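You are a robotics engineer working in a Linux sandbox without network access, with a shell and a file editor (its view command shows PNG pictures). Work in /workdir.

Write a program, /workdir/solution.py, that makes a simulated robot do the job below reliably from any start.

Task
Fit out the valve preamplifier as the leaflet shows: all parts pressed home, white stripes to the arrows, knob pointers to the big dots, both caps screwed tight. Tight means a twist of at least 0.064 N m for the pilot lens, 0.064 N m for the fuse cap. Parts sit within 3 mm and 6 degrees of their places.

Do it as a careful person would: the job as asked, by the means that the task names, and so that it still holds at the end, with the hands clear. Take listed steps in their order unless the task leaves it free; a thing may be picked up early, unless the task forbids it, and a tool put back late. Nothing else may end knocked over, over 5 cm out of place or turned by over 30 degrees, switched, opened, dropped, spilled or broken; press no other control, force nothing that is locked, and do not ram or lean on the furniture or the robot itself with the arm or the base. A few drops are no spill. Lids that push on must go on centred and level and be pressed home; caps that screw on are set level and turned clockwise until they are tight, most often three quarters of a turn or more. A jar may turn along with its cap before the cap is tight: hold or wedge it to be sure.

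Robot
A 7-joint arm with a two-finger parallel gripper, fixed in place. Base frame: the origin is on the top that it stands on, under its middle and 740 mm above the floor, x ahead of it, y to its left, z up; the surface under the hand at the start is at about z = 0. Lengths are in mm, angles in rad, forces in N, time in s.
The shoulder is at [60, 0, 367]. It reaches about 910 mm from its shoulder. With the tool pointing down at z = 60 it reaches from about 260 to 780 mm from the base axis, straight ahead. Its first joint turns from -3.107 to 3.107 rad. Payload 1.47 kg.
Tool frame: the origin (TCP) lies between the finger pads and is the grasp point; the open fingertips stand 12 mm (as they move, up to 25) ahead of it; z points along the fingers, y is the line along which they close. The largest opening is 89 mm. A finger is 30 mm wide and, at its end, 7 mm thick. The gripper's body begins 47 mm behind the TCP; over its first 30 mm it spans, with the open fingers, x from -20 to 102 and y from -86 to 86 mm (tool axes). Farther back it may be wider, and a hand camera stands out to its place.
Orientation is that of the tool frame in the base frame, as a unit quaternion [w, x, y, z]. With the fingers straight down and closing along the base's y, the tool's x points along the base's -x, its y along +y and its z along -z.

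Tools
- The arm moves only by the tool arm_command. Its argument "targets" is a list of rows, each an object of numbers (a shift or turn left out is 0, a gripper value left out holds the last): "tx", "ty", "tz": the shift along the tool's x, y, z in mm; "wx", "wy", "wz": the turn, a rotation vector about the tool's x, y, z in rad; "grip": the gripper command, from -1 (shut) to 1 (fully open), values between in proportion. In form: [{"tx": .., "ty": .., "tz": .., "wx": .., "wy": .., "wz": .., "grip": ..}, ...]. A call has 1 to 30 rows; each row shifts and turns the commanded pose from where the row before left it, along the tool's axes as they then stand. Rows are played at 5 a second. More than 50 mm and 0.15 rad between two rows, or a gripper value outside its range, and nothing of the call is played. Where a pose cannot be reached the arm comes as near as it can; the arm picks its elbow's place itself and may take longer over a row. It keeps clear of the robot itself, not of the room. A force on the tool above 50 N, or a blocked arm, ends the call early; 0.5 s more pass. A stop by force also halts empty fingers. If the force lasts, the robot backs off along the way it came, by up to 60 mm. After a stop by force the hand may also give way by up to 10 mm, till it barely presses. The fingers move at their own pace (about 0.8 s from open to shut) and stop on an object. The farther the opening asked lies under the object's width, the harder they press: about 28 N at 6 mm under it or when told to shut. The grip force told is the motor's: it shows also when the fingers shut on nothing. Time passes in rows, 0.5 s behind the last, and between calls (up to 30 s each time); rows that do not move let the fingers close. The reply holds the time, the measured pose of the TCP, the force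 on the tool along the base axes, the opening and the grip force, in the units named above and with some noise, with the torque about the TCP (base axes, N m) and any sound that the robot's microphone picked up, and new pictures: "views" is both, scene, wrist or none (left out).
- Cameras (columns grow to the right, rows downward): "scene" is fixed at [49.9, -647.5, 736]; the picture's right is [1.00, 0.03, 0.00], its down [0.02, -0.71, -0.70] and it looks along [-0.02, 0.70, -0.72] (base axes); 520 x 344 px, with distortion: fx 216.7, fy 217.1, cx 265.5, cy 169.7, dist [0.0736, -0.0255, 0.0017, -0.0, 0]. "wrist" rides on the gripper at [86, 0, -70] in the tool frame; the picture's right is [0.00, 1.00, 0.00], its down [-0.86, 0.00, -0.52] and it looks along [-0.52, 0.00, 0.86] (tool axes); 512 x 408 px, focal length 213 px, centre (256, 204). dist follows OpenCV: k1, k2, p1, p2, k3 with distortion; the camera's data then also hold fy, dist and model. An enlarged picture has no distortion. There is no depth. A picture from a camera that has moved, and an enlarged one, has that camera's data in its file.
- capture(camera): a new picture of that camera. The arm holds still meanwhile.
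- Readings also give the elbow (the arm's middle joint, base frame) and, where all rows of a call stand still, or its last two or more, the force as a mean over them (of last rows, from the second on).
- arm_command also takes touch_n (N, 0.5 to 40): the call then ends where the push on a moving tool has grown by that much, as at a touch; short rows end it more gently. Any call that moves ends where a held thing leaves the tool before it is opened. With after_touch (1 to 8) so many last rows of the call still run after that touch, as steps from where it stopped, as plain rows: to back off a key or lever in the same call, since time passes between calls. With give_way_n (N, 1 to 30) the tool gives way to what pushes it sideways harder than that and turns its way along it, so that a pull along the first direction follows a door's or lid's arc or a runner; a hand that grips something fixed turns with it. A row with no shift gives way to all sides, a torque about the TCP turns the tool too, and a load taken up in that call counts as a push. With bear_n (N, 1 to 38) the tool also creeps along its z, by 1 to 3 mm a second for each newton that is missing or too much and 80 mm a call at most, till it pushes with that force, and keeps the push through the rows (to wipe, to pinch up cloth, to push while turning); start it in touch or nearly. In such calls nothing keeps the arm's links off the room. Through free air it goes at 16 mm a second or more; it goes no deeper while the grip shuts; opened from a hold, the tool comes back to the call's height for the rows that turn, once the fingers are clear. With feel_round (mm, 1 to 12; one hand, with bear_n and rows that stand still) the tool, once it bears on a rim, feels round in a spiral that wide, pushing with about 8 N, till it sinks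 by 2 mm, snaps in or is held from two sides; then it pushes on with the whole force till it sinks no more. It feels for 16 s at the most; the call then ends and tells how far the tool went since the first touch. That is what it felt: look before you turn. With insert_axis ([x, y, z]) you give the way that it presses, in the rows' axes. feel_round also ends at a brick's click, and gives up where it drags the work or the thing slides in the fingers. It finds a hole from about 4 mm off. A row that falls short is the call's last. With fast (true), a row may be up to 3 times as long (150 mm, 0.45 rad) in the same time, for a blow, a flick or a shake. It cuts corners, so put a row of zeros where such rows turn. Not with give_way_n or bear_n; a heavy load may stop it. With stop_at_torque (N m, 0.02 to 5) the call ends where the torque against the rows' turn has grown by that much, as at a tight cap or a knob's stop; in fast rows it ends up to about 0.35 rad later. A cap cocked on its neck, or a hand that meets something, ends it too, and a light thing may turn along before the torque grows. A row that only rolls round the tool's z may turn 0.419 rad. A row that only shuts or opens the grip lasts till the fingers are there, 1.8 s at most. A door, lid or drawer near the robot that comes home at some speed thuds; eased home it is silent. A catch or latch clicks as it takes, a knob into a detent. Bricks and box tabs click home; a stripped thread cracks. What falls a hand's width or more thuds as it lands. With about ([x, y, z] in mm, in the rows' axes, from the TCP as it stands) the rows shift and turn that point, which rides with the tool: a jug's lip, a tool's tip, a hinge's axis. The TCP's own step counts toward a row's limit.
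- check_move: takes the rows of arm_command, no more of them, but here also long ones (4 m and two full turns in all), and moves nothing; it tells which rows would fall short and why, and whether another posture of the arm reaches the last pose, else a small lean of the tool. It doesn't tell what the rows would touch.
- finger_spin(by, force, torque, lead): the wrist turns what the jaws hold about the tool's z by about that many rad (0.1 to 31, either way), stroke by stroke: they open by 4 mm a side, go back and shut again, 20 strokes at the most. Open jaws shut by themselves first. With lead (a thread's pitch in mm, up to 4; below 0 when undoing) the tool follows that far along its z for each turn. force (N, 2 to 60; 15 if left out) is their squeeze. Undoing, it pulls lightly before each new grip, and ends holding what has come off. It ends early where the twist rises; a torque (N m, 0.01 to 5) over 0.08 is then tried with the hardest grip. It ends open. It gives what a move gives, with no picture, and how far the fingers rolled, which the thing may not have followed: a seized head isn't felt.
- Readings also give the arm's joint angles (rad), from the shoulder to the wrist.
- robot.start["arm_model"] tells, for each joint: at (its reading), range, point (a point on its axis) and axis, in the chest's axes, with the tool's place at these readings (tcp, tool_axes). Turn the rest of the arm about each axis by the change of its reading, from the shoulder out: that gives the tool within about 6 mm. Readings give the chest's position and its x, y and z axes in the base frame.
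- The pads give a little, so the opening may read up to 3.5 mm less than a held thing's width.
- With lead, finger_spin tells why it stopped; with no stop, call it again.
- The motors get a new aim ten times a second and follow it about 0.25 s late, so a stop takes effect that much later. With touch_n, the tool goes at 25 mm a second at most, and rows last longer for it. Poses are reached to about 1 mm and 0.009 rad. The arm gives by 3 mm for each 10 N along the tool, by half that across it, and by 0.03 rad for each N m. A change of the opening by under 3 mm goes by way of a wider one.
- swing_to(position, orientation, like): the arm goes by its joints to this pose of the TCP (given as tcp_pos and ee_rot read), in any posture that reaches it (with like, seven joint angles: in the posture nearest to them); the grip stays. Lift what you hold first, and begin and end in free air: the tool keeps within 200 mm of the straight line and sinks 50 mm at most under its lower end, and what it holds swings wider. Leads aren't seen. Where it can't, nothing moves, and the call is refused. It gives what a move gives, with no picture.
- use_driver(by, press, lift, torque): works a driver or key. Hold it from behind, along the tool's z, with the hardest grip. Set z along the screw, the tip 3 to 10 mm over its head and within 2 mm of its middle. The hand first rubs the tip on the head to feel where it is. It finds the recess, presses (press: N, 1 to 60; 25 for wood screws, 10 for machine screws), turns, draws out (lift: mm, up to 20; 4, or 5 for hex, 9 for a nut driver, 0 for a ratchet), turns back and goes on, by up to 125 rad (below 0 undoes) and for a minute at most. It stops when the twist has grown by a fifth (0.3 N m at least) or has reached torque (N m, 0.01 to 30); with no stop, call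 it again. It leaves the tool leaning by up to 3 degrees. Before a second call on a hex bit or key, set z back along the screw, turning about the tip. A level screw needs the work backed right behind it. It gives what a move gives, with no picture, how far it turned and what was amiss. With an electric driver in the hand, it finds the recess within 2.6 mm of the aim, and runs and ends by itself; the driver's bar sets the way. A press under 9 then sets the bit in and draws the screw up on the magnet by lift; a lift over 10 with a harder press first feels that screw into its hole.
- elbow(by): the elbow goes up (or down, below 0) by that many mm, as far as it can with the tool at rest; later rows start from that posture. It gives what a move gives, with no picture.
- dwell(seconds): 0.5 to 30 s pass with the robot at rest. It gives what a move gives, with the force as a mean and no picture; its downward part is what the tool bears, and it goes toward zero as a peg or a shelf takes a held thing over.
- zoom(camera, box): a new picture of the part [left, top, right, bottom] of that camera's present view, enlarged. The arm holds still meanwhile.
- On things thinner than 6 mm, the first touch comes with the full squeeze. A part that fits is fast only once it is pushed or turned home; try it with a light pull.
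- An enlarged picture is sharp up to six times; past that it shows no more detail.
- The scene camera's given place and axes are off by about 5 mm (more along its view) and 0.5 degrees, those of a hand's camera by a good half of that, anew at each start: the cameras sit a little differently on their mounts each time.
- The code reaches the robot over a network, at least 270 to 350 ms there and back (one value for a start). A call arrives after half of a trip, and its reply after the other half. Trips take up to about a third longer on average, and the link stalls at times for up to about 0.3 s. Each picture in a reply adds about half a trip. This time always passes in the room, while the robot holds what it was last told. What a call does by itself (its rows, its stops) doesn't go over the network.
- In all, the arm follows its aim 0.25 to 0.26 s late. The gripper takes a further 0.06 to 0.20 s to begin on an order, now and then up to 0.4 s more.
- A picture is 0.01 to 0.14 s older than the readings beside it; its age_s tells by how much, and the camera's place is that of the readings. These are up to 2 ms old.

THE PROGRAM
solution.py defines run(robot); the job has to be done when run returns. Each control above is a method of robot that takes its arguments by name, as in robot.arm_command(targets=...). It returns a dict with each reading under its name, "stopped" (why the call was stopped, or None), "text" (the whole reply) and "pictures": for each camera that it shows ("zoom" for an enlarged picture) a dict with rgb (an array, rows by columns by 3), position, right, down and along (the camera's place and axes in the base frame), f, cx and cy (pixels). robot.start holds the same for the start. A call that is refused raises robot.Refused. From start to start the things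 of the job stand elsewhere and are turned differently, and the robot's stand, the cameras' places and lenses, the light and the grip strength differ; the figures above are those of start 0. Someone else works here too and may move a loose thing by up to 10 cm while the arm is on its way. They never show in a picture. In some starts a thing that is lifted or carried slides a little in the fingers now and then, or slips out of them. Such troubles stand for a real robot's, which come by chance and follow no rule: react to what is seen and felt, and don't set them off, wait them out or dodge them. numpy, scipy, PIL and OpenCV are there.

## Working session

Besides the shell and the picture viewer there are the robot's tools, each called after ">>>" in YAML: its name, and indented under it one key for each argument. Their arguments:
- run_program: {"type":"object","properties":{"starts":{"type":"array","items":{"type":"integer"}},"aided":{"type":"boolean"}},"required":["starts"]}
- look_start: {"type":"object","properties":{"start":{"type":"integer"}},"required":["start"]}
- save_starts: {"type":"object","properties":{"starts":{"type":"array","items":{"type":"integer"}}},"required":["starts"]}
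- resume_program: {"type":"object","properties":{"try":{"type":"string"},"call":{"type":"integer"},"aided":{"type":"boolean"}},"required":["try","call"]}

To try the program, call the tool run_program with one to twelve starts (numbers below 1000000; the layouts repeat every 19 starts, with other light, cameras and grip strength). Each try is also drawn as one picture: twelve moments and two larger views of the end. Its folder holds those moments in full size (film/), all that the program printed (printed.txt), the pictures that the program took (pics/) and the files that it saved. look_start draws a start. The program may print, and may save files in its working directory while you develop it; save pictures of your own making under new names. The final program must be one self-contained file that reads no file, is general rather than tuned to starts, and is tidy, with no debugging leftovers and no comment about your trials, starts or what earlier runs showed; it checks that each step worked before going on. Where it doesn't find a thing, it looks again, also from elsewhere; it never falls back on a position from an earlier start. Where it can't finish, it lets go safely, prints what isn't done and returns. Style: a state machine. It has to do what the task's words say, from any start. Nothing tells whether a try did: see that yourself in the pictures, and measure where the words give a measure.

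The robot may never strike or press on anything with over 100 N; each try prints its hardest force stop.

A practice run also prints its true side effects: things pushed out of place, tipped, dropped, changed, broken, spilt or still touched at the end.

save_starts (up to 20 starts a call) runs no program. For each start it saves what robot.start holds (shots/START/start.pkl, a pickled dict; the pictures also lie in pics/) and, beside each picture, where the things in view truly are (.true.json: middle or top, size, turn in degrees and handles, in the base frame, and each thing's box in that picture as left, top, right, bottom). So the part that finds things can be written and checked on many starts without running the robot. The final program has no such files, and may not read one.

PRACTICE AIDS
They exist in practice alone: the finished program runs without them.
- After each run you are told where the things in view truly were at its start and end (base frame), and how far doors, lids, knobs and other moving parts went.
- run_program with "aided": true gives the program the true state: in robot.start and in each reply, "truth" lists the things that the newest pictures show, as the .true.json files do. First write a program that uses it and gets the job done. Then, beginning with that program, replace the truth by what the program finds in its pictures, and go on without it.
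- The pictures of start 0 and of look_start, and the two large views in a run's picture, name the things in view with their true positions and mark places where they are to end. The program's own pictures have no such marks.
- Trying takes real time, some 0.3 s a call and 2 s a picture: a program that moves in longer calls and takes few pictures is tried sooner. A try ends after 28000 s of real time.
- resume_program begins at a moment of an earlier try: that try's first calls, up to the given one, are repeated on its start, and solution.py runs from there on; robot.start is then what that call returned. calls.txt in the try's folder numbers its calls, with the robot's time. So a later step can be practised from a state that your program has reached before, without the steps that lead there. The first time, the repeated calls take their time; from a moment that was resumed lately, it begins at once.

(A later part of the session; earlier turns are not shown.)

```bash
cd /workdir; wc -l src/*.py; cat src/65_eye.py
```

```text
   131 src/00_head.py
   211 src/10_arm.py
   144 src/15_solids.py
   202 src/20_vision.py
   217 src/25_fixtures.py
   151 src/30_parts.py
   206 src/35_finding.py
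   192 src/45_workplace.py
   268 src/50_grips.py
    78 src/55_pushes.py
   200 src/60_pilot.py
   204 src/65_eye.py
   469 src/70_job.py
  2673 total


# ------------------------------------------------------------ finding things out

SWEEPS = ([(420, 90, 10, np.linspace(-115, 95, 11)), (330, 270, 0, np.linspace(115, -95, 8))],
          [(420, 270, 10, np.linspace(-95, 115, 11)), (330, 90, 0, np.linspace(95, -115, 8))])
WHOLE_VIEW = (0, 0, 512, 408)
LEAST_MERIT, CLEAR_MARK, CLEAR_MARK_LYING = 0.06, 0.3, 0.5
GLASS_MERITS = {"power valve": 0.32, "rectifier": 0.4, "pre valve": 0.38, "fuse": 0.26, "bulb": 0.33}
SLIDES = np.array(list(product(range(-6, 15), range(-4, 5), np.arange(-15, 16, 3) * DEG)))


def of_the_bench(pictures):
    return [picture for picture in pictures if strangeness(picture.tints()[::8, ::8]).mean() < 0.95]


def credit(part):
    """A guess's merit against that which close pictures usually give such a part: little for glass, much for solid things."""
    return part.merit / GLASS_MERITS.get(part.kind, 0.48)


def is_real(part, share):
    """Whether enough of its edges were met; the few of a small part are often met by chance."""
    least = 0.44 if part.shape.radius < 4 else 0.36
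    return share > least and credit(part) * share > (0.2 if part.shape.has_pins else 0.25)


def with_mark(part, pictures, screens, most=np.pi):
    """The part, turned by so much at most to where these pictures show its mark, and how clearly they do."""
    angle, clearness = find_mark(part, pictures, screens) if part.shape.mark else (0.0, 1.0)
    return (part.turned(angle), clearness) if clearness > 0.2 and abs(angle) <= most else (part, 0.0)


class Eye:
    """Answers questions about the workplace from pictures."""

    def __init__(self, pilot):
        self.pilot, self.place, self.arm = pilot, pilot.place, pilot.arm
        self.close_pictures, self.false_guesses = [], []

    def views(self, point, count, radius, distance, slants, screens=(), earlier=(), side=0 * Z):
        """Pictures of a place from several sides."""
        pictures = list(earlier)
        for _ in range(count):
            picture = self.pilot.view(point, radius, distance, slants, apart_from(pictures, point, side), screens)
            pictures += [picture] * (picture is not None)
        return pictures

    def survey(self):
        """Finds the chassis, the furniture and the parts, and how the camera sits; tells whether the chassis is there."""
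        place, pictures = self.place, []
        for rounds in SWEEPS:
            pictures += self.pilot.sweep(rounds)
            chassis = Fixture(CHASSIS_MARKS, chassis_solids, Pose())
            chassis = chassis.spotted(pictures, Chart(SHOULDER + X * 100, 800, 5.0), np.arange(0, 360, 4) * DEG)
            if calibrate(chassis, pictures):
                break
        else:
            return False
        place.chassis, place.chassis_home = chassis, chassis.pose
        measure_bench_tint(pictures, chassis.pose)
        pictures = of_the_bench(pictures)
        place.take_stock(pictures)
        place.guesses = place.search(pictures, list(SHAPES), chassis.pose.p, 650)
        middle, close = chassis.pose.out(Z * 60), []
        for distance in (330, 200, 260, 200, 330, 220):
            close = self.views(middle, 1, 120 + distance / 4, distance, (0.35, 0.7), earlier=close)
        calibrate(chassis, close + pictures)
        print("survey", place.chassis.pose.p.round(1), "%.1f" % (heading_of(place.chassis.pose.R[:, 0]) / DEG), len(place.loose()), self.pilot.lens.error.round(3))  # DEBUG
        LOG.append(("world", world_of(place), self.pilot.lens))  # DEBUG
        return True

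    def identify(self, guess, pictures, screens):
        """The part that close pictures show at the place of a guess; None if they show none."""
        kinds = list(filter(self.place.missing, SHAPES))
        clues = [Clues(picture.reduced(guess.middle, 1.3), []) for picture in pictures]
        starts = [replace(guess, pose=guess.pose.shifted(guess.axis * slide)) for slide in ([0] if guess.stands else [-10, 0, 10])]
        found = self.place.search(pictures, kinds, guess.middle, 22, guess.kind if guess.fallen else None, 1)
        found += [polish(start, clues, (3, 3, 1.5, 0.75)) for start in starts]
        fits = [refine(part, pictures, screens) for part in sorted(found, key=credit)[:-6:-1] if credit(part) > 0.3]
        print(" identify", guess.kind, guess.middle.round(), "%.2f:" % guess.merit, [(part.kind, "%.2f" % part.merit, "%.2f" % share) for part, share in fits])  # DEBUG
        return max((fit for fit in fits if is_real(*fit)), key=lambda fit: credit(fit[0]) * fit[1], default=[None])[0]

    def study(self, guess):
        """What really is at the place of a guess, seen from close by, with its mark if that shows; None if nothing is."""
        screens, radius = self.place.screens(guess), 45 + 0.4 * guess.shape.height
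        slants = (0.6, 0.85) if guess.shape.has_pins and guess.stands else (0.45, 0.7)
        pictures = self.views(guess.middle, 2, radius, 230, slants, screens)
        part = self.identify(guess, pictures, screens) if pictures else None
        if part is None:
            LOG.append(("nothing", guess, pictures, TRUTH[0]))  # DEBUG
            self.false_guesses.append(guess)
            return None
        for more in (0, 1, 1, 1):
            pictures = self.views(part.middle, more, radius, 230, slants, screens, pictures)
            part, clearness = with_mark(refine(part, pictures, screens)[0], pictures, screens)
            if clearness > (CLEAR_MARK if part.stands else CLEAR_MARK_LYING):
                break
        self.close_pictures = pictures
        print(" study", part.kind, part.middle.round(1), part.axis.round(2), "mark %.2f views %d" % (clearness, len(pictures)), off_truth(part))  # DEBUG
        return replace(part, marked=bool(clearness > (0 if part.stands else CLEAR_MARK_LYING)), sure=True, fallen=guess.fallen, moves=guess.moves)

    def seek(self, kind, point, radius):
        """Looks round a place for a part that has been moved or has fallen."""
        point, block = vec(point[0], point[1], 20), self.place.block_for(kind)
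        if block and block.solids[0].distance(point) < 30:
            self.find_again(block)
        pictures = self.views(point, 3, radius + 40, 330, (0.25, 0.5), self.place.furniture())
        self.add_guesses(pictures, kind, point, radius)

    def seek_everywhere(self, kind, rounds):
        self.pilot.travel(sweep_pose(*rounds[0][:3], rounds[0][3][0]), FULL_OPENING)
        self.add_guesses(of_the_bench(self.pilot.sweep(rounds)), kind, self.place.chassis.pose.p, 700)

    def add_guesses(self, pictures, kind, point, radius):
        """Notes the best few guesses, each at a place of its own. Those far off, or near one that proved false, count less."""
        known, chosen = [part for part in self.place.loose() if part.sure], []
        found = self.place.search(pictures, [kind], point, radius, kind, 15) if pictures else []
        for part in found:
            refuted = sum(other.kind == kind and norm(other.middle - part.middle) < 25 for other in self.false_guesses)
            part.merit *= 0.7 ** (refuted + norm(part.middle - point) / radius)
        print(" seek", kind, point.round(), radius, [(part.middle.round().tolist(), round(float(part.merit), 2)) for part in sorted(found, key=lambda part: -part.merit)[:4]])  # DEBUG
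        for part in sorted(found, key=lambda part: -part.merit):
            if part.merit > LEAST_MERIT and not any(map(part.clashes, known)) and all(norm(other.middle - part.middle) > 20 for other in chosen):
                chosen.append(replace(part, fallen=True))
        self.place.guesses += chosen[:6]

    def still_there(self, part):
        """The part as a last picture from above it shows it; None if it is not as it was."""
        picture, screens = self.pilot.picture_of(part.middle, 25 + 0.5 * part.shape.height), self.place.screens(part)
        alone, share = refine(part, [picture], screens)
        turned, clearness = with_mark(alone, [picture], screens)
        LOG.append(("hover", part, self.close_pictures + [picture], TRUTH[0]))  # DEBUG
        print(" still there: share %.2f moved" % share, (alone.middle - part.middle).round(1), "mark %.1f %.2f" % (turned.pose.gap(alone.pose)[1] / DEG, clearness))  # DEBUG
        twisted = part.marked and clearness > 0.45 and turned.pose.gap(alone.pose)[1] > 15 * DEG
        if share < 0.3 or norm(alone.middle - part.middle) > 3.5 or twisted:
            return None
        pictures = self.close_pictures + [picture]
        return with_mark(refine(part, pictures, screens, (1, 0.5))[0], pictures, screens, 10 * DEG)[0]

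    def stayed(self, fixture, load):
        """Whether a picture from where the hand is shows a fixture at its known place."""
        picture, below = self.pilot.picture(WHOLE_VIEW), fixture.pose.into(self.arm.pose.p)
        pose, share = settle(fixture.marks, fixture.pose, [picture], (3, 1.5, 0.8), [load] + self.place.solids())
        print(" fixture %.2f" % share, (pose.out(below) - self.arm.pose.p).round(1), end="")  # DEBUG
        return share > 0.6 and norm(pose.out(below) - self.arm.pose.p) < 1.3

    def find_again(self, fixture):
        """Measures a fixture's place anew; tells whether it was found."""
        place, middle, turns = self.place, fixture.pose.out(Z * fixture.marks[0, 2]), np.arange(-60, 61, 3) * DEG
        pictures = self.views(middle, 3, fixture.solids[0].bound + 70, 330, (0.2, 0.45))
        for widely in (False, True):
            seen = fixture.spotted(pictures, Chart(middle, 350, 4.0), turns) if widely else copy(fixture)
            screens = place.fitted_solids(seen.pose) if fixture is place.chassis else place.loose_solids()
            if seen.refit(pictures, (9, 6, 4, 3, 1.5, 0.8), screens):
                print(" found again", widely, (seen.pose.p - fixture.pose.p).round(1), "%.1f" % (seen.pose.gap(fixture.pose)[1] / DEG))  # DEBUG
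                fixture.pose = seen.pose
                return True
        print(" not found again")  # DEBUG
        return False

    def hand_picture(self, part):
        tool = self.arm.pose
        picture = self.pilot.picture_of(tool.out(part.middle), 20 + 0.55 * part.shape.height)
        picture.told = tool.inverse() @ picture.told
        LOG.append(("hand", part, picture, tool, TRUTH[0]))  # DEBUG
        return picture

    def in_hand(self, part):
        """How a part really sits between the fingers, from how it is thought to; both in the tool's frame."""
        picture, down = self.hand_picture(part), unit(-self.arm.pose.R[2] * vec(1, 0, 1))
        pivot, turns = part.pose.p + part.axis * dot(part.axis, 10 * Z - part.pose.p), turn(np.outer(SLIDES[:, 2], Y))
        feet = pivot + turns @ (part.pose.p - pivot) + SLIDES[:, :2] @ [down, np.cross(down, Y)]
        scores = agreements(part.shape, feet, turns @ part.axis, [Clues(picture.reduced(part.middle, 2.0), [])], 72)[0][:, 0]
        scores = scores * np.exp(-0.15 * norm(SLIDES / vec(14, 4, 0.1)))
        best, slack = scores.argmax(), vec(0.7, 0.1, 0.7, 0.002, 0.015, 0.002)
        pose, share = fit(part.shape.edges, part.pose, [picture], slack, (2, 1, 0.6))
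        print(" in hand: %.2f/%.2f" % (scores[best], scores[norm(SLIDES / vec(1, 1, 0.05)) < 1.5].max()), SLIDES[best].round(2), "share %.2f" % share, end="")  # DEBUG
        gain = scores[best] / (scores[norm(SLIDES / vec(1, 1, 0.05)) < 1.5].max() + 0.001)
        if gain > 1.2:
            slid, its_share = fit(part.shape.edges, Pose(feet[best], turns[best] @ part.pose.R), [picture], 2 * slack, (2, 1, 0.6))
            print(" SLID? %.2f" % its_share, end="")  # DEBUG
            pose = slid if its_share > share * max(1.55 / gain, 1.0) else pose
        seen = replace(part, pose=pose)
        turned, clearness = with_mark(seen, [picture], [], 25 * DEG) if part.shape.has_pins else (seen, 0.0)
        print(" moved", (pose.p - part.pose.p).round(1), "%.1f" % (pose.gap(part.pose)[1] / DEG), "mark %.1f %.2f" % (turned.pose.gap(pose)[1] / DEG, clearness), off_truth(replace(part, pose=self.arm.pose @ (turned if clearness > CLEAR_MARK else seen).pose)))  # DEBUG
        return turned if clearness > CLEAR_MARK else seen

    def inspect(self, seat):
        """The part in a seat, seen from more sides if the first picture leaves doubt; None if it does not show."""
        part = self.place.fitted_part(seat)
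        radius, screens = 25 + 0.5 * part.shape.height, self.place.screens(part)
        slants, side = ((0.6, 0.85), part.pose.R[:, 0]) if part.shape.has_pins else ((0.35, 0.6), 0 * Z)
        pictures = [self.pilot.picture_of(part.middle, radius)]
        for more, reaches in ((0, (2, 1)), (1, (2, 1)), (1, (8, 5, 3, 1.5, 0.8))):
            pictures = self.views(part.middle, more, radius, 230, slants, screens, pictures, side)
            pose, share = fit(part.shape.edges, part.pose, pictures, vec(0.7, 0.7, 6, 0.002, 0.002, 0), reaches, screens)
            seen, clearness = with_mark(replace(part, pose=pose), pictures, screens)
            shift, twist = part.pose.gap(seen.pose)
            print(" seated: share %.2f" % share, (pose.p - part.pose.p).round(1), "mark %.1f %.2f" % (twist / DEG, clearness), off_truth(part))  # DEBUG
            if share > 0.45 and clearness > CLEAR_MARK and shift < (4.5 if seat.screwed else 2) and twist < 3 * DEG:
                break
        LOG.append(("seated", part, pictures, TRUTH[0]))  # DEBUG
        return replace(seen, marked=bool(clearness > CLEAR_MARK)) if share > 0.35 else None
```

```bash
cd /workdir; cat src/45_workplace.py
```

```text
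# ----------------------------------------------------------------- workplace

@dataclass(eq=False)
class Seat:
    """A place for a part. Its foot first meets something at the height rim, and ends at the height home.

    The fingers let go of it one of so many mm short of that; if they cannot follow it home, they press it from above.
    """
    name: str
    kind: str
    place: tuple
    rim: float
    home: float
    facing: float = None
    screwed: bool = False
    shorts: tuple = (0.0,)

    @property
    def snaps(self):
        return not self.screwed and not self.shorts[0]

    def part(self, chassis):
        """Its part as it is to sit, on a chassis with this pose."""
        return Part(self.kind, chassis @ upright((*self.place, self.home), self.facing or 0.0))

    def lack_of_room(self, chassis):
        """By how many mm it is too near the robot: for its part, for the fingers round that, or for a hand that turns a cap."""
        foot, shape = chassis.out((*self.place, self.home)), SHAPES[self.kind]
        need = 60 if self.screwed else shape.radius + (27 if self.home + shape.height < 110 else 5)
        return max(need - BASE_PLATE.distance(foot), (NEAREST_FLIPPED - stretch(foot)) * self.screwed, 0.0)


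TO_ARROW, TO_BIG_DOT = -np.pi / 2, np.pi / 2


def socket(name, kind, index):
    return Seat(name, kind, SOCKETS[index], SOCKET_TOP, 56.0, TO_ARROW)


STEPS = [
    [socket("left power valve", "power valve", 0), socket("right power valve", "power valve", 1), socket("rectifier", "rectifier", 2)],
    [socket(f"{side} pre valve", "pre valve", 4 + k) for k, side in enumerate(("left", "middle", "right"))],
    [Seat(f"{side} shield", "shield", SOCKETS[4 + k], 133.0, 54.3) for k, side in enumerate(("left", "middle", "right"))],
    [socket("input transformer", "input transformer", 3), socket("output transformer", "output transformer", 7)],
    [Seat(f"{name} knob", f"{colour} knob", place, 70.0, 56.2, TO_BIG_DOT)
     for name, colour, place in zip(("gain", "bass", "treble", "level"), ("black", "red", "red", "black"), SHAFTS)],
    [Seat("bulb", "bulb", LAMP, 69.0, 54.5, shorts=(0.0, 10.0)), Seat("fuse", "fuse", FUSE_HOLDER, 75.0, 54.0, shorts=(8.0, 13.0))],
    [Seat("pilot lens", "lens", LAMP, 82.0, 62.3, screwed=True), Seat("fuse cap", "fuse cap", FUSE_HOLDER, 86.0, 69.9, screwed=True)],
]
SEATS = [seat for step in STEPS for seat in step]
RACK_DEPTH = RACK_TOP - 13.5
LEANING_TILTS, ODDS_OF_LEANING = [20, 35, 50, 63, 76, 104, 117, 130, 145, 160], 0.85


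class Workplace:
    """What is known of the bench and of the things on it."""

    def __init__(self):
        self.chassis = self.rack = self.stand = self.leaflet = self.chart = self.bare = self.bench = None
        self.guesses, self.fitted, self.in_hand, self.chassis_home = [], [], None, None

    def open_seats(self):
        return [seat for seat in SEATS if seat not in self.fitted]

    def fitted_part(self, seat):
        return seat.part(self.chassis.pose)

    def fitted_solids(self, chassis):
        return [seat.part(chassis).solid for seat in self.fitted]

    def lack_of_room(self, chassis):
        return max(seat.lack_of_room(chassis) for seat in self.open_seats())

    def missing(self, kind):
        return sum(seat.kind == kind and seat not in self.fitted for seat in SEATS) - (kind == self.in_hand)

    def loose(self):
        """The likeliest guesses that agree with one another and with the number of parts."""
        chosen = []
        for part in sorted(self.guesses, key=lambda part: (part.sure, part.merit), reverse=True):
            if sum(other.kind == part.kind for other in chosen) < self.missing(part.kind) and \
                    not any(map(part.clashes, chosen)):
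                chosen.append(part)
        return chosen

    def loose_solids(self, without=()):
        return [part.solid for part in self.loose() if part not in without]

    def forget(self, part):
        """Drops a guess and its rivals."""
        self.guesses = [other for other in self.guesses if not other.clashes(part)]

    def note(self, part):
        """Puts a part that was seen from close by, or put down, in the place of its rivals."""
        self.forget(part)
        self.guesses.append(part)

    def unfitted(self, guesses):
        return [guess for guess in guesses if not any(guess.clashes(self.fitted_part(seat)) for seat in self.fitted)]

    def furniture(self):
        fixtures = [solid for fixture in (self.chassis, self.rack, self.stand) if fixture for solid in fixture.solids]
        return ROBOT_SOLIDS + fixtures + (leaflet_solids(self.leaflet) if self.leaflet else [])

    def on_bench(self, points, margin):
        return self.chart.at(ndimage.distance_transform_edt(self.bench) * self.chart.cell, points) > margin

    def clutter(self, points):
        """The share of the bench round these points that the survey did not find bare."""
        return self.chart.at(ndimage.uniform_filter(np.float32(self.bare < 0.5), 21), points)

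    def solids(self, without=()):
        if not self.chassis:
            return ROBOT_SOLIDS
        return self.furniture() + self.fitted_solids(self.chassis.pose) + self.loose_solids(without)

    def screens(self, part):
        """What may stand between the camera and a part."""
        return [solid for solid in self.solids([part]) if solid.distance(part.middle) > 0.0]

    def take_stock(self, pictures):
        """Finds the furniture round the chassis, and the bare bench."""
        chart, screens = Chart(self.chassis.pose.p, 720, 4.0), self.chassis.solids[:2]
        self.chart, self.bare = chart, chart.mean(pictures, lambda picture: 1 - strangeness(picture.tints()), 0)
        self.bench = ndimage.binary_closing(ndimage.binary_opening(self.bare > 0.6, iterations=2), np.ones((3, 3)), 30)
        from_chassis = screens[0].distance(chart.points)
        self.rack = find_block(RACK_MARKS, pictures, chart, from_chassis > 50, screens)
        from_rack = self.rack.solids[0].distance(chart.points) if self.rack else np.inf
        self.stand = find_block(STAND_MARKS, pictures, chart, (from_chassis > 10) & (from_rack > 10), screens)
        self.leaflet = find_leaflet(pictures, chart, self.bare, (from_chassis > 40) & (from_rack > 20))

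    def block_for(self, kind):
        return self.rack if SHAPES[kind].has_pins else self.stand if kind == "fuse" else None

    def holes(self, kind):
        """Where the foot of such a part is when it stands in one of the blocks."""
        block = self.block_for(kind)
        places = [(*place, RACK_DEPTH) for place in RACK_HOLES] if block is self.rack else STAND_HOLES
        return block.pose.out(places) if block else np.zeros((0, 3))

    def search(self, pictures, kinds, middle, radius, fallen=None, count=5):
        """Guesses for these kinds of part within a circle.

        Where some kind has fallen, all may rest anywhere and any way up, and that one may also lean on something.
        """
        chart, screens = Chart(middle, radius + 60, 3.0), [solid for solid in self.furniture() if solid.bound > 50]
        pictures = [picture.reduced(middle, 1.3) if radius < 100 else picture for picture in pictures]
        clues = {picture: Clues(picture, screens) for picture in pictures}
        filled = lru_cache(None)(lambda z: chart.mean(pictures, lambda picture: clues[picture].foreign(), z))
        ground = Relief(self.furniture(), middle, radius + 60, 3.0, (0,))
        places = chart.points[norm((chart.points - middle)[..., :2]) < radius]
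        places = places[(ground.height(places) < (115 if fallen else 21)) & (stretch(places) < 900)]
        places = places[(self.chart.at(self.bench, places) > 0.5) | (ground.height(places) > 0)]
        found, lots = [], np.array_split(places, len(places) // 6000 + 1)
        for kind in kinds:
            holes = self.holes(kind)
            holes = holes[norm((holes - middle)[:, :2]) < radius]
            found += best_guesses(kind, SHAPES[kind], [(holes, np.tile(Z, (len(holes), 1)))], clues.values(), count)
            for tilts, odds in attitudes(kind, fallen):
                shape = shape_of(kind, axes_at(tilts[0])[0])
                rests = (resting(shape, lot, axes_at(tilt), ground, lambda points, z: chart.at(filled(z), points)) for lot in lots for tilt in tilts)
                found += [replace(part, merit=odds * part.merit) for part in best_guesses(kind, shape, rests, clues.values(), count)]
        return self.unfitted(found)


def attitudes(kind, fallen):
    """The ways in which a part may rest: for each, the tilts of its axis in degrees, and how likely it is."""
    shape, may_have_fallen = SHAPES[kind], fallen is not None
    plain = [0] * (kind != "fuse") + [90] * bool(may_have_fallen or shape.has_pins) + [180] * (may_have_fallen and not shape.sink)
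    return [([tilt], 1.0) for tilt in plain] + [(LEANING_TILTS, ODDS_OF_LEANING)] * (kind == fallen and not shape.sink)


def axes_at(tilt):
    return np.sin(tilt * DEG) * level(SIDES if tilt % 180 else SIDES[:1]) + np.cos(tilt * DEG) * Z


def resting(shape, places, ways, ground, filled):
    """Feet and axes of a part that rests at these places, its axis these ways, where the pictures show something."""
    axes, middles = np.repeat(ways, len(places), 0), np.tile(places, (len(ways), 1))
    borne = (-0.25, 0, 0.25) if abs(ways[0, 2]) < 0.1 else (-0.4 * np.sign(ways[0, 2]),)
    floors = np.max([ground.height(middles + end * shape.height * axes) for end in borne], 0)
    rise = -np.min((shape.skin() - Z * shape.height / 2) @ vec(norm(ways[0, :2]), 0, ways[0, 2]))
    feet, raised = middles + np.outer(floors + rise, Z) - axes * shape.height / 2, floors > RACK_TOP
    for start, end, paint in shape.paints:
        if paint not in MIRRORS:
            along = (start[1] + end[1]) / 2
            height = rise + ways[0, 2] * (along - shape.height / 2)
            kept = raised | (filled(feet + axes * along, 10 * round(height / 10)) > 0.4)
            feet, axes, raised = feet[kept], axes[kept], raised[kept]
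    return feet, axes
```

```bash
cd /workdir; cat src/70_job.py
```

```text
# ----------------------------------------------------------------------- job

class State(Enum):
    SURVEY = auto()
    CHOOSE = auto()
    SEARCH = auto()
    LOOK = auto()
    PLAN = auto()
    MAKE_ROOM = auto()
    SHIFT_CHASSIS = auto()
    PICK = auto()
    CARRY = auto()
    PUT = auto()
    TIGHTEN = auto()
    PRESS = auto()
    CHECK = auto()
    RECOVER = auto()
    REPLAN = auto()
    SET_DOWN = auto()
    FINISH = auto()
    END = auto()


MOST_LOOKS, MOST_SEARCHES, MOST_SETBACKS, MOST_MOVES, MOST_CHASSIS_SHIFTS, MOST_REFITS = 32, 3, 6, 6, 8, 2
HIGHEST_COST, COST_OF_FAILURE = 9.0, 1.5
GENTLE_FORCE, SEATING_FORCE, LIFTING_FORCE = 7.0, 11.0, 20.0
TIGHT_TORQUE, THREAD_PITCH, STROKE, LEAST_SCREWING, MOST_SCREWING = 0.1, 1.5, 2.0, 8.5, 24.0
GOOD_TWIST, MOST_TWIST, MOST_HEIGHT = 4 * DEG, 6 * DEG, 2.2


class Job:
    """The state machine. Each state has a method of its name, which gives the next state."""

    def __init__(self, robot):
        self.arm, self.place = Arm(robot), Workplace()
        self.pilot = Pilot(self.arm, self.place)
        self.eye = Eye(self.pilot)
        self.seat = self.part = self.plan = self.held = None
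        self.early, self.stuck, self.tried, self.askew = [], [], [], []
        self.tries, self.screwed, self.setbacks, self.pressed = Counter(), Counter(), 0, False

    def run(self):
        state = State.SURVEY
        while state is not State.END:
            try:
                state = getattr(self, "on_" + state.name.lower())()
            except (Trouble, self.arm.robot.Refused, ValueError, LookupError) as trouble:
                print(f"{state.name.lower()}: {trouble}")
                state = self.after_setback(state)

    def after_setback(self, state):
        self.setbacks += 1
        if state in (State.PICK, State.CARRY, State.PUT):
            self.tried.append(self.plan)
        if state is State.FINISH:
            return State.END
        return State.RECOVER if self.setbacks <= MOST_SETBACKS else State.FINISH

    def may_try(self, what, most):
        """Counts a try at something; tells whether it is one of the first so many."""
        self.tries[what] += 1
        return self.tries[what] <= most

    # Finding the next part and a way to move it

    def on_survey(self):
        if not self.eye.survey():
            return State.FINISH
        self.early = hemmed_in_later(self.place)
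        print("early", [part.kind for part in self.early])  # DEBUG
        return State.CHOOSE

    def on_choose(self):
        """Takes up an open seat of the first step that is not done, and a part for it."""
        place = self.place
        open_ = place.open_seats()
        if not open_:
            return State.FINISH
        step = next(step for step in STEPS if open_[0] in step)
        self.seat = min((seat for seat in step if seat in open_), key=lambda seat: self.tries[seat] // 4)
        self.setbacks, self.stuck = 0, []
        if place.lack_of_room(place.chassis.pose) > 2 and self.may_try((step[0], "shift"), 2):
            return State.SHIFT_CHASSIS
        loose = place.loose()
        self.part = next(iter([part for part in loose if part in self.early] + [part for part in loose if part.kind == self.seat.kind]), None)
        print("==", self.seat.name, "t", round(self.arm.reply["t"]))  # DEBUG
        return State.LOOK if self.part else State.SEARCH

    def on_search(self):
        """Looks over the whole bench again for the part that the seat needs."""
        kind = self.seat.kind
        if not self.may_try(kind, MOST_SEARCHES):
            return State.FINISH
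        self.eye.seek_everywhere(kind, SWEEPS[self.tries[kind] % 2])
        return State.CHOOSE

    def on_look(self):
        if not self.may_try(self.seat, MOST_LOOKS):
            return State.FINISH
        guess, self.part = self.part, self.eye.study(self.part)
        self.place.forget(guess)
        if self.part:
            self.place.forget(self.part)
            self.part = handier_way_round(self.place, self.part)
            self.place.note(self.part)
        if self.part and self.part.kind == guess.kind:
            return State.PLAN
        if guess.sure or (guess.merit > 0.14 and not guess.fallen):
            self.eye.seek(guess.kind, guess.middle, 130)
        return State.CHOOSE

    def on_plan(self):
        """Finds a way to bring the part to its seat, or else to a place from which it can be taken better."""
        planner, part = Planner(self.place, self.part), self.part
        wanted = part.kind == self.seat.kind and part.marked
        choices = [(lambda: seat_targets(self.place, self.seat) * wanted, 0), (planner.standing_targets, 1.3), (planner.lying_targets, 4.2)]
        for again in (False, True):
            self.pilot.straighten(anyway=again)
            self.plan, bound = None, HIGHEST_COST
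            for targets, least in choices[:1 if part.moves >= MOST_MOVES else 2 if part.stands else 3]:
                if bound > least + 0.7 * part.moves:
                    better = sorted((plan for plan in planner.plans(targets()) if self.rating(plan) < bound), key=self.rating)
                    self.plan = next(filter(self.is_possible, better), self.plan)
                    bound = self.rating(self.plan) if self.plan else bound
            if self.plan:
                g = part.pose.inverse() @ self.plan.take  # DEBUG
                print(" plan %.1f" % self.plan.cost, "seat" if self.plan.target.seat else self.plan.target.pose.p.round(), "slant %.0f" % (angle_between(g.R[:, 2], -Z) / DEG), "gap", self.plan.gap, "w", self.plan.width)  # DEBUG
                return State.PICK
        print(" no plan; take cost %.1f" % planner.take_cost)  # DEBUG
        LOG.append(("noplan", world_of(self.place), part))  # DEBUG
        return State.MAKE_ROOM

    def rating(self, plan):
        """A plan's cost, and more for each one like it that has been tried."""
        return plan.cost + COST_OF_FAILURE * sum(alike(plan.take, other.take) or alike(plan.put, other.put) for other in self.tried)

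    def hands(self, plan):
        """Points all over the hand, without the part and with it."""
        hand = hand_points(round(plan.opening))
        return hand, np.r_[hand, (plan.put.inverse() @ plan.goal).out(self.part.shape.skin())]

    def hovers(self, plan):
        """The poses above where the part is taken and where it is put, at which the hand's swings end."""
        relief, (empty, laden) = self.pilot.relief(), self.hands(plan)
        return (self.pilot.hover(plan.take.shifted(40 * way_out(plan.take.R)), empty, relief),
                self.pilot.hover(plan.put.shifted(Z * (plan.target.depth + 25)), laden, relief))

    def is_possible(self, plan):
        first, second = self.hovers(plan)
        second, last = (self.pilot.flipping_pose(second),) * 2 if needs_flip(second.p, second.R) else (second, plan.put)
        relief, (empty, laden) = self.pilot.relief(), self.hands(plan)
        legs = [self.pilot.route(self.arm.pose, first, empty, relief), self.pilot.route(first, second, laden, relief)]
        return all(legs) and self.arm.can_follow(plan.opening, legs[0] + [plan.take], legs[1] + [last])

    # Making room

    def on_make_room(self):
        """Frees a part that cannot be taken: by moving a neighbour first, or else by pushing the part."""
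        place, part = self.place, self.part
        self.stuck.append(part)
        enough = min(Planner(place, part).take_cost, HIGHEST_COST - 2) - 1
        for other in sorted((other for other in place.loose() if other not in self.stuck), key=lambda other: norm(other.middle - part.middle))[:4]:
            if Planner(place, part, place.solids([part, other])).take_cost < enough:
                print(" neighbour", other.kind)  # DEBUG
                self.part = other
                return State.LOOK
        for part in [part for part in self.stuck if part in place.loose()]:
            outcome = self.shove(part_pushes(place, part), 12)
            if outcome:
                place.forget(part)
                self.part = replace(part, pose=outcome, fallen=True)
                place.note(self.part)
                return State.LOOK
        return State.CHOOSE

    def on_shift_chassis(self):
        """Pushes the chassis a little, as a seat is too near the robot."""
        place, chassis = self.place, self.place.chassis
        outcome = self.shove(chassis_pushes(place), 40)
        if outcome is None:
            return State.CHOOSE
        chassis.pose = outcome
        if not self.eye.find_again(chassis):
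            raise Trouble("the chassis is not to be seen")
        print(" lack %.1f" % place.lack_of_room(chassis.pose), place.chassis_home.gap(chassis.pose))  # DEBUG
        if place.lack_of_room(chassis.pose) > 2 and self.may_try("shift", MOST_CHASSIS_SHIFTS):
            return State.SHIFT_CHASSIS
        return State.CHOOSE

    def shove(self, pushes, force):
        """Does the first of these pushes that the arm can do; gives its outcome, or None if there is none."""
        arm, pilot, hand = self.arm, self.pilot, hand_points(SHUT)
        pilot.straighten(anyway=True)
        for push in pushes[:12]:
            back, relief = -push.start.R[:, 2], pilot.relief()
            route = pilot.route(arm.pose, pilot.hover(push.start.shifted(40 * back), hand, relief), hand, relief)
            if route and arm.can_follow(SHUT, route + [push.start], [push.start.shifted(push.shift)]):
                print(" push %.1f" % push.cost, push.start.p.round(), push.shift.round(), back.round(2))  # DEBUG
                pilot.travel(route[-1], SHUT)
                if not arm.close_in(push.start, back, (40,), 20.0) or not arm.close_in(push.start, back, (15, 0), touch_n=6):
                    raise Trouble(f"the fingers met something on their way to a push: {arm.hindrance}")
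                end = push.start.shifted(push.shift)
                for _ in range(4):
                    if arm.pose.gap(end)[0] < 3 or not arm.follow([end], 4.0, touch_n=force):
                        break
                    print(" pushed", (arm.pose.p - push.start.p).round(1), arm.force, arm.hindrance)  # DEBUG
                print(" pushed", (arm.pose.p - push.start.p).round(1), arm.force, arm.hindrance)  # DEBUG
                arm.ease_off()
                arm.close_in(arm.pose.shifted(-5 * unit(push.shift)), back, (0, 40), 10.0)
                pilot.rise()
                return push.outcome
        print(" no push among", len(pushes))  # DEBUG
        return None

    # Moving a part

    def on_pick(self):
        arm, plan = self.arm, self.plan
        self.pilot.travel(self.hovers(plan)[0], plan.opening)
        part = self.eye.still_there(self.part)
        if part is None and self.may_try(("doubt", *np.round(self.part.middle / 25)), 1):
            return State.LOOK
        part = part or self.part
        take, way = part.pose @ self.part.pose.inverse() @ plan.take, way_out(plan.take.R)
        if arm.close_in(take, way, (40,), 20.0):
            arm.close_in(take, way, (20, 4, 1, 0), touch_n=6)
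        if norm(arm.pose.p - take.p) > 3:
            raise Trouble(f"the fingers did not get to the {part.kind}: {arm.hindrance}")
        if part.sink:
            arm.follow([take.shifted(-Z * 2)], 1.0, touch_n=2)
        arm.ease_off()
        print(" take miss", (arm.pose.p - take.p).round(1), end="")  # DEBUG
        arm.grip(0)
        print(" width", arm.width, "force", arm.force, arm.reply["grip_force"])  # DEBUG
        if not self.holds():
            arm.grip(plan.opening)
            raise Trouble(f"the fingers did not close on the {part.kind}")
        self.place.forget(self.part)
        self.hold(replace(part, pose=between_pads(arm.pose.inverse() @ part.pose)))
        self.eye.hand_picture(self.held)  # DEBUG
        if plan.target.screwed and norm(part.pose.p - plan.goal.p) < 7:
            return State.TIGHTEN
        if not arm.shift(way * 30, 10.0, touch_n=LIFTING_FORCE):
            raise Trouble(f"the {part.kind} did not come up: {arm.hindrance}")
        return State.CARRY

    def hold(self, part):
        """Notes what is in the hand, in the tool's frame."""
        self.held, self.place.in_hand = part, part and part.kind
        self.pilot.load = part.pose.out(part.shape.skin()) if part else np.zeros((0, 3))

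    def holds(self):
        return -4.5 < self.arm.width - self.plan.width < 5

    def let_go(self):
        """Opens the fingers a little and draws them off the part."""
        arm = self.arm
        arm.ease_off()
        arm.grip(self.plan.width + 2 * RELEASE_GAP)
        self.hold(None)
        arm.shift(way_out(arm.pose.R) * 30, 10.0)
        self.pilot.rise()

    @property
    def carried(self):
        """The part in the hand, in the base frame."""
        return replace(self.held, pose=self.arm.pose @ self.held.pose)

    @property
    def put_pose(self):
        return self.plan.goal @ self.held.pose.inverse()

    def height_left(self):
        return self.arm.pose.p[2] - self.put_pose.p[2]

    def on_carry(self):
        """Brings the part just above its target, and measures there where that is and how the part sits in the hand."""
        arm, plan, target, fixture = self.arm, self.plan, self.plan.target, self.plan.target.fixture
        if target.screwed and not needs_flip(plan.put.p, plan.put.R):
            self.pilot.straighten(True, bearing(plan.put.p))
        self.pilot.go_above(self.put_pose.shifted(Z * (target.depth + 25)))
        if fixture and not self.eye.stayed(fixture, self.carried.solid):
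            before, aimed_at = fixture.pose, plan.goal
            if not self.eye.find_again(fixture):
                raise Trouble(f"the place for the {self.held.kind} is not to be seen")
            plan.goal = fixture.pose @ before.inverse() @ aimed_at
            if norm(plan.goal.p - aimed_at.p) > 10:
                raise Trouble(f"the place for the {self.held.kind} has moved")
            self.pilot.go_above(self.put_pose.shifted(Z * (target.depth + 25)))
        if not arm.close_in(self.put_pose, Z, (target.depth + 20,), touch_n=5) or not self.holds():
            raise Trouble(f"the {self.held.kind} did not arrive above its place")
        before = self.put_pose
        self.hold(self.eye.in_hand(self.held))
        shift, twist = before.gap(self.put_pose)
        if shift > 6 or twist > 7 * DEG:
            raise Trouble(f"the {self.held.kind} has shifted in the fingers")
        return State.PUT

    def on_put(self):
        arm, target, put = self.arm, self.plan.target, self.put_pose
        snaps, arm.news = target.snaps, ""

        def arrived():
            return "heard: snap" in arm.news if snaps else self.height_left() < 2.5

        free = arm.close_in(put, Z, (target.depth + 9, target.depth + 4), touch_n=5)
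        print(" trim", end="")  # DEBUG
        free = free and arm.trim(put.shifted(Z * (target.depth + 3)), touch_n=5)
        if free and arm.close_in(put, Z, np.arange(17, target.depth - 6, 20)[::-1], 4.0, touch_n=5):
            arm.follow([put.shifted(-Z * (6 if snaps else 0 if target.short else 3))], 1.5, touch_n=SEATING_FORCE if snaps else 3)
        print(" put", (arm.pose.p - put.p).round(1), arm.force, "snap" in arm.news, end="")  # DEBUG
        if target.depth and not arrived() and self.holds():
            if self.height_left() < 4:
                arm.follow([put.shifted(-Z * 9)], 1.5, touch_n=SEATING_FORCE)
            else:
                arm.feel_for_hole(SEATING_FORCE if snaps else GENTLE_FORCE)
            print(" felt", (arm.pose.p - put.p).round(1), arm.force, "snap" in arm.news, str(arm.reply["stopped"])[:90], end="")  # DEBUG
        print()  # DEBUG
        if not self.holds() or not (arrived() or self.height_left() < 5):
            self.held.marked &= not self.held.shape.has_pins
            raise Trouble(f"the {self.held.kind} did not go in")
        if target.screwed:
            return State.TIGHTEN
        if not target.seat:
            self.tried.append(self.plan)
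            self.place.note(replace(self.held, pose=self.plan.rest, moves=self.held.moves + 1))
            self.let_go()
            return State.CHOOSE
        home = snaps and arrived()
        self.leave_in_seat()
        return State.CHECK if home else State.PRESS

    def leave_in_seat(self):
        self.place.fitted.append(self.seat)
        self.tried, self.pressed = [], False
        self.let_go()

    def on_tighten(self):
        """Screws a cap down, a stroke at a time. One that binds early or never gets tight is taken off again."""
        arm, seat = self.arm, self.seat
        arm.ease_off()
        start = Pose(np.r_[self.put_pose.p[:2], arm.pose.p[2]], arm.pose.R)
        for _ in range(int(MOST_SCREWING / STROKE)):
            went_on = arm.call("finger_spin", by=STROKE, lead=THREAD_PITCH, torque=TIGHT_TORQUE, force=20)
            self.screwed[seat] += abs(float(re.search(r"fingers rolled: (\S+)", arm.reply["text"])[1]))
            print(" spin", (arm.pose.p - self.put_pose.p).round(1), "%.2f" % self.screwed[seat], arm.reply["stopped"], arm.reply["joint angles"])  # DEBUG
            if "rose" in arm.reply["text"]:
                break
            if not went_on or norm((start.p - arm.pose.p)[:2]) > 4 or arm.pose.p[2] < start.p[2] - 10:
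                self.leave_in_seat()
                self.eye.find_again(self.place.chassis)
                self.reopen_seat(self.place.fitted_part(seat))
                return State.CHOOSE
            arm.roll_back(start.R)
            if norm((start.p - arm.pose.p)[:2]) > 1.5:
                arm.follow([arm.pose.blend(Pose([*start.p[:2], arm.pose.p[2]], start.R), 0.7)], 4.0, touch_n=8)
        least = LEAST_SCREWING if self.may_try((seat, "screw"), 1) else LEAST_SCREWING / 2
        if "rose to the torque" in arm.reply["text"] and self.screwed[seat] > least:
            self.leave_in_seat()
            return State.CHECK
        arm.call("finger_spin", by=-min(self.screwed.pop(seat) + 4, 30), lead=-THREAD_PITCH, force=30)
        arm.grip(0)
        raise Trouble(f"the {self.held.kind} did not screw down as it should")

    # Making sure

    def on_press(self):
        """Presses a part home from above with the fingers shut, and feels how high it stands."""
        arm, part = self.arm, self.place.fitted_part(self.seat)
        press, self.pressed = press_pose(self.place, part), True
        if press is None:
            return State.CHECK
        self.pilot.go_above(press.shifted(Z * 30), SHUT)
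        if arm.close_in(press, Z, (20, 14), touch_n=5):
            arm.follow([press.shifted(-Z * 8)], 1.5, touch_n=SEATING_FORCE + 4 if self.seat.snaps else 5)
        height = arm.pose.p[2] - press.p[2]
        print(" pressed", (arm.pose.p - press.p).round(1), arm.force)  # DEBUG
        arm.follow([press.shifted(Z * 50)], 20.0)
        arm.grip(50)
        if abs(height) < MOST_HEIGHT + 1:
            return State.CHECK
        return self.reopen_seat(replace(part, pose=part.pose.shifted(Z * max(height, 0))))

    def on_check(self):
        """Looks whether the part sits home and, if it has a mark, faces the right way."""
        due, seen = self.place.fitted_part(self.seat), self.eye.inspect(self.seat)
        if not self.pressed and not self.seat.screwed and (seen is None or seen.pose.p[2] > due.pose.p[2] + MOST_HEIGHT):
            return State.PRESS
        twist = due.pose.gap(seen.pose)[1] if seen and seen.marked else 0.0
        if twist > GOOD_TWIST and self.may_try((self.seat, "refit"), MOST_REFITS):
            return self.reopen_seat(due)
        if twist > MOST_TWIST:
            self.askew.append(self.seat)
        return State.CHOOSE

    def reopen_seat(self, part):
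        """Counts what is in the seat as a loose part again."""
        print(f"the {self.seat.name} does not sit right")
        self.place.fitted.remove(self.seat)
        self.part = replace(part, sure=True, merit=1.0, fallen=True)
        self.place.note(self.part)
        return State.LOOK

    # When something has gone wrong

    def on_recover(self):
        """Backs off, and goes on from how things then stand."""
        arm, place = self.arm, self.place
        lost, lost_at = place.in_hand if self.held and not self.holds() else None, arm.pose.p
        print(" recover", arm.pose.p.round(), arm.force, arm.width, arm.reply["stopped"], arm.reply["joint angles"], self.held and off_truth(self.carried))  # DEBUG
        if lost:
            self.hold(None)
        if not arm.shift((Z if self.held else way_out(arm.pose.R)) * 40, 10.0, touch_n=LIFTING_FORCE) and self.held:
            place.note(replace(self.carried, fallen=True))
            self.let_go()
        if not place.chassis:
            return State.SURVEY
        self.pilot.rise()
        self.pilot.straighten(anyway=True)
        if lost:
            self.eye.seek(lost, lost_at, 200)
        return State.REPLAN if self.held else State.CHOOSE

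    def on_replan(self):
        """Finds a new way for the part in the hand: to its seat once more, after that to some free place."""
        planner, tool, width = Planner(self.place, self.carried), self.arm.pose, self.plan.width
        again = self.plan.target.seat is not None and self.held.marked and self.setbacks < 3
        choices = [lambda: seat_targets(self.place, self.seat) * again, planner.standing_targets, planner.lying_targets]
        plans = next(filter(None, (planner.plans_as_held(tool, width, targets()) for targets in choices)), None)
        if not plans or self.setbacks >= MOST_SETBACKS - 1:
            return State.SET_DOWN
        ratings = [plan.cost + COST_OF_FAILURE * sum(alike(plan.put, other.put) for other in self.tried) for plan in plans]
        self.plan = plans[np.argmin(ratings)]
        print(" replan %.1f" % self.plan.cost, "seat" if self.plan.target.seat else self.plan.goal.p.round())  # DEBUG
        return State.CARRY

    def on_set_down(self):
        """Lowers the part in the hand, just as it is held, onto a free spot, to take it anew from there."""
        for spot in Planner(self.place, self.carried).free_spots(1):
            self.pilot.go_above(Pose(spot, wrist_axes(bearing(spot), np.pi, 0 * Z)))
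        self.abandon()
        return State.CHOOSE

    def abandon(self):
        """Lowers the part in the hand till it touches something, and leaves it there."""
        for _ in range(2):
            self.arm.shift(-Z * self.arm.pose.p[2], 5.0, touch_n=4)
        self.place.note(replace(self.carried, fallen=True))
        self.let_go()

    def on_finish(self):
        """Lets go, takes the hand clear, and says what is not done."""
        undone = [seat.name for seat in self.askew + self.place.open_seats()]
        print("Not done: " + ", ".join(undone) if undone else "All parts are fitted.")
        if self.held:
            self.abandon()
        self.arm.shift(Z * max(260 - self.arm.pose.p[2], 0))
        return State.END


def between_pads(pose):
    """A pose in the tool's frame as the closing pads leave it: centred between them, its axis along them."""
    return Pose(pose.p * vec(1, 0, 1), axes_from(pose.R[:, 2] * vec(1, 0, 1), pose.R[:, 0]))


def run(robot):
    Job(robot).run()
```

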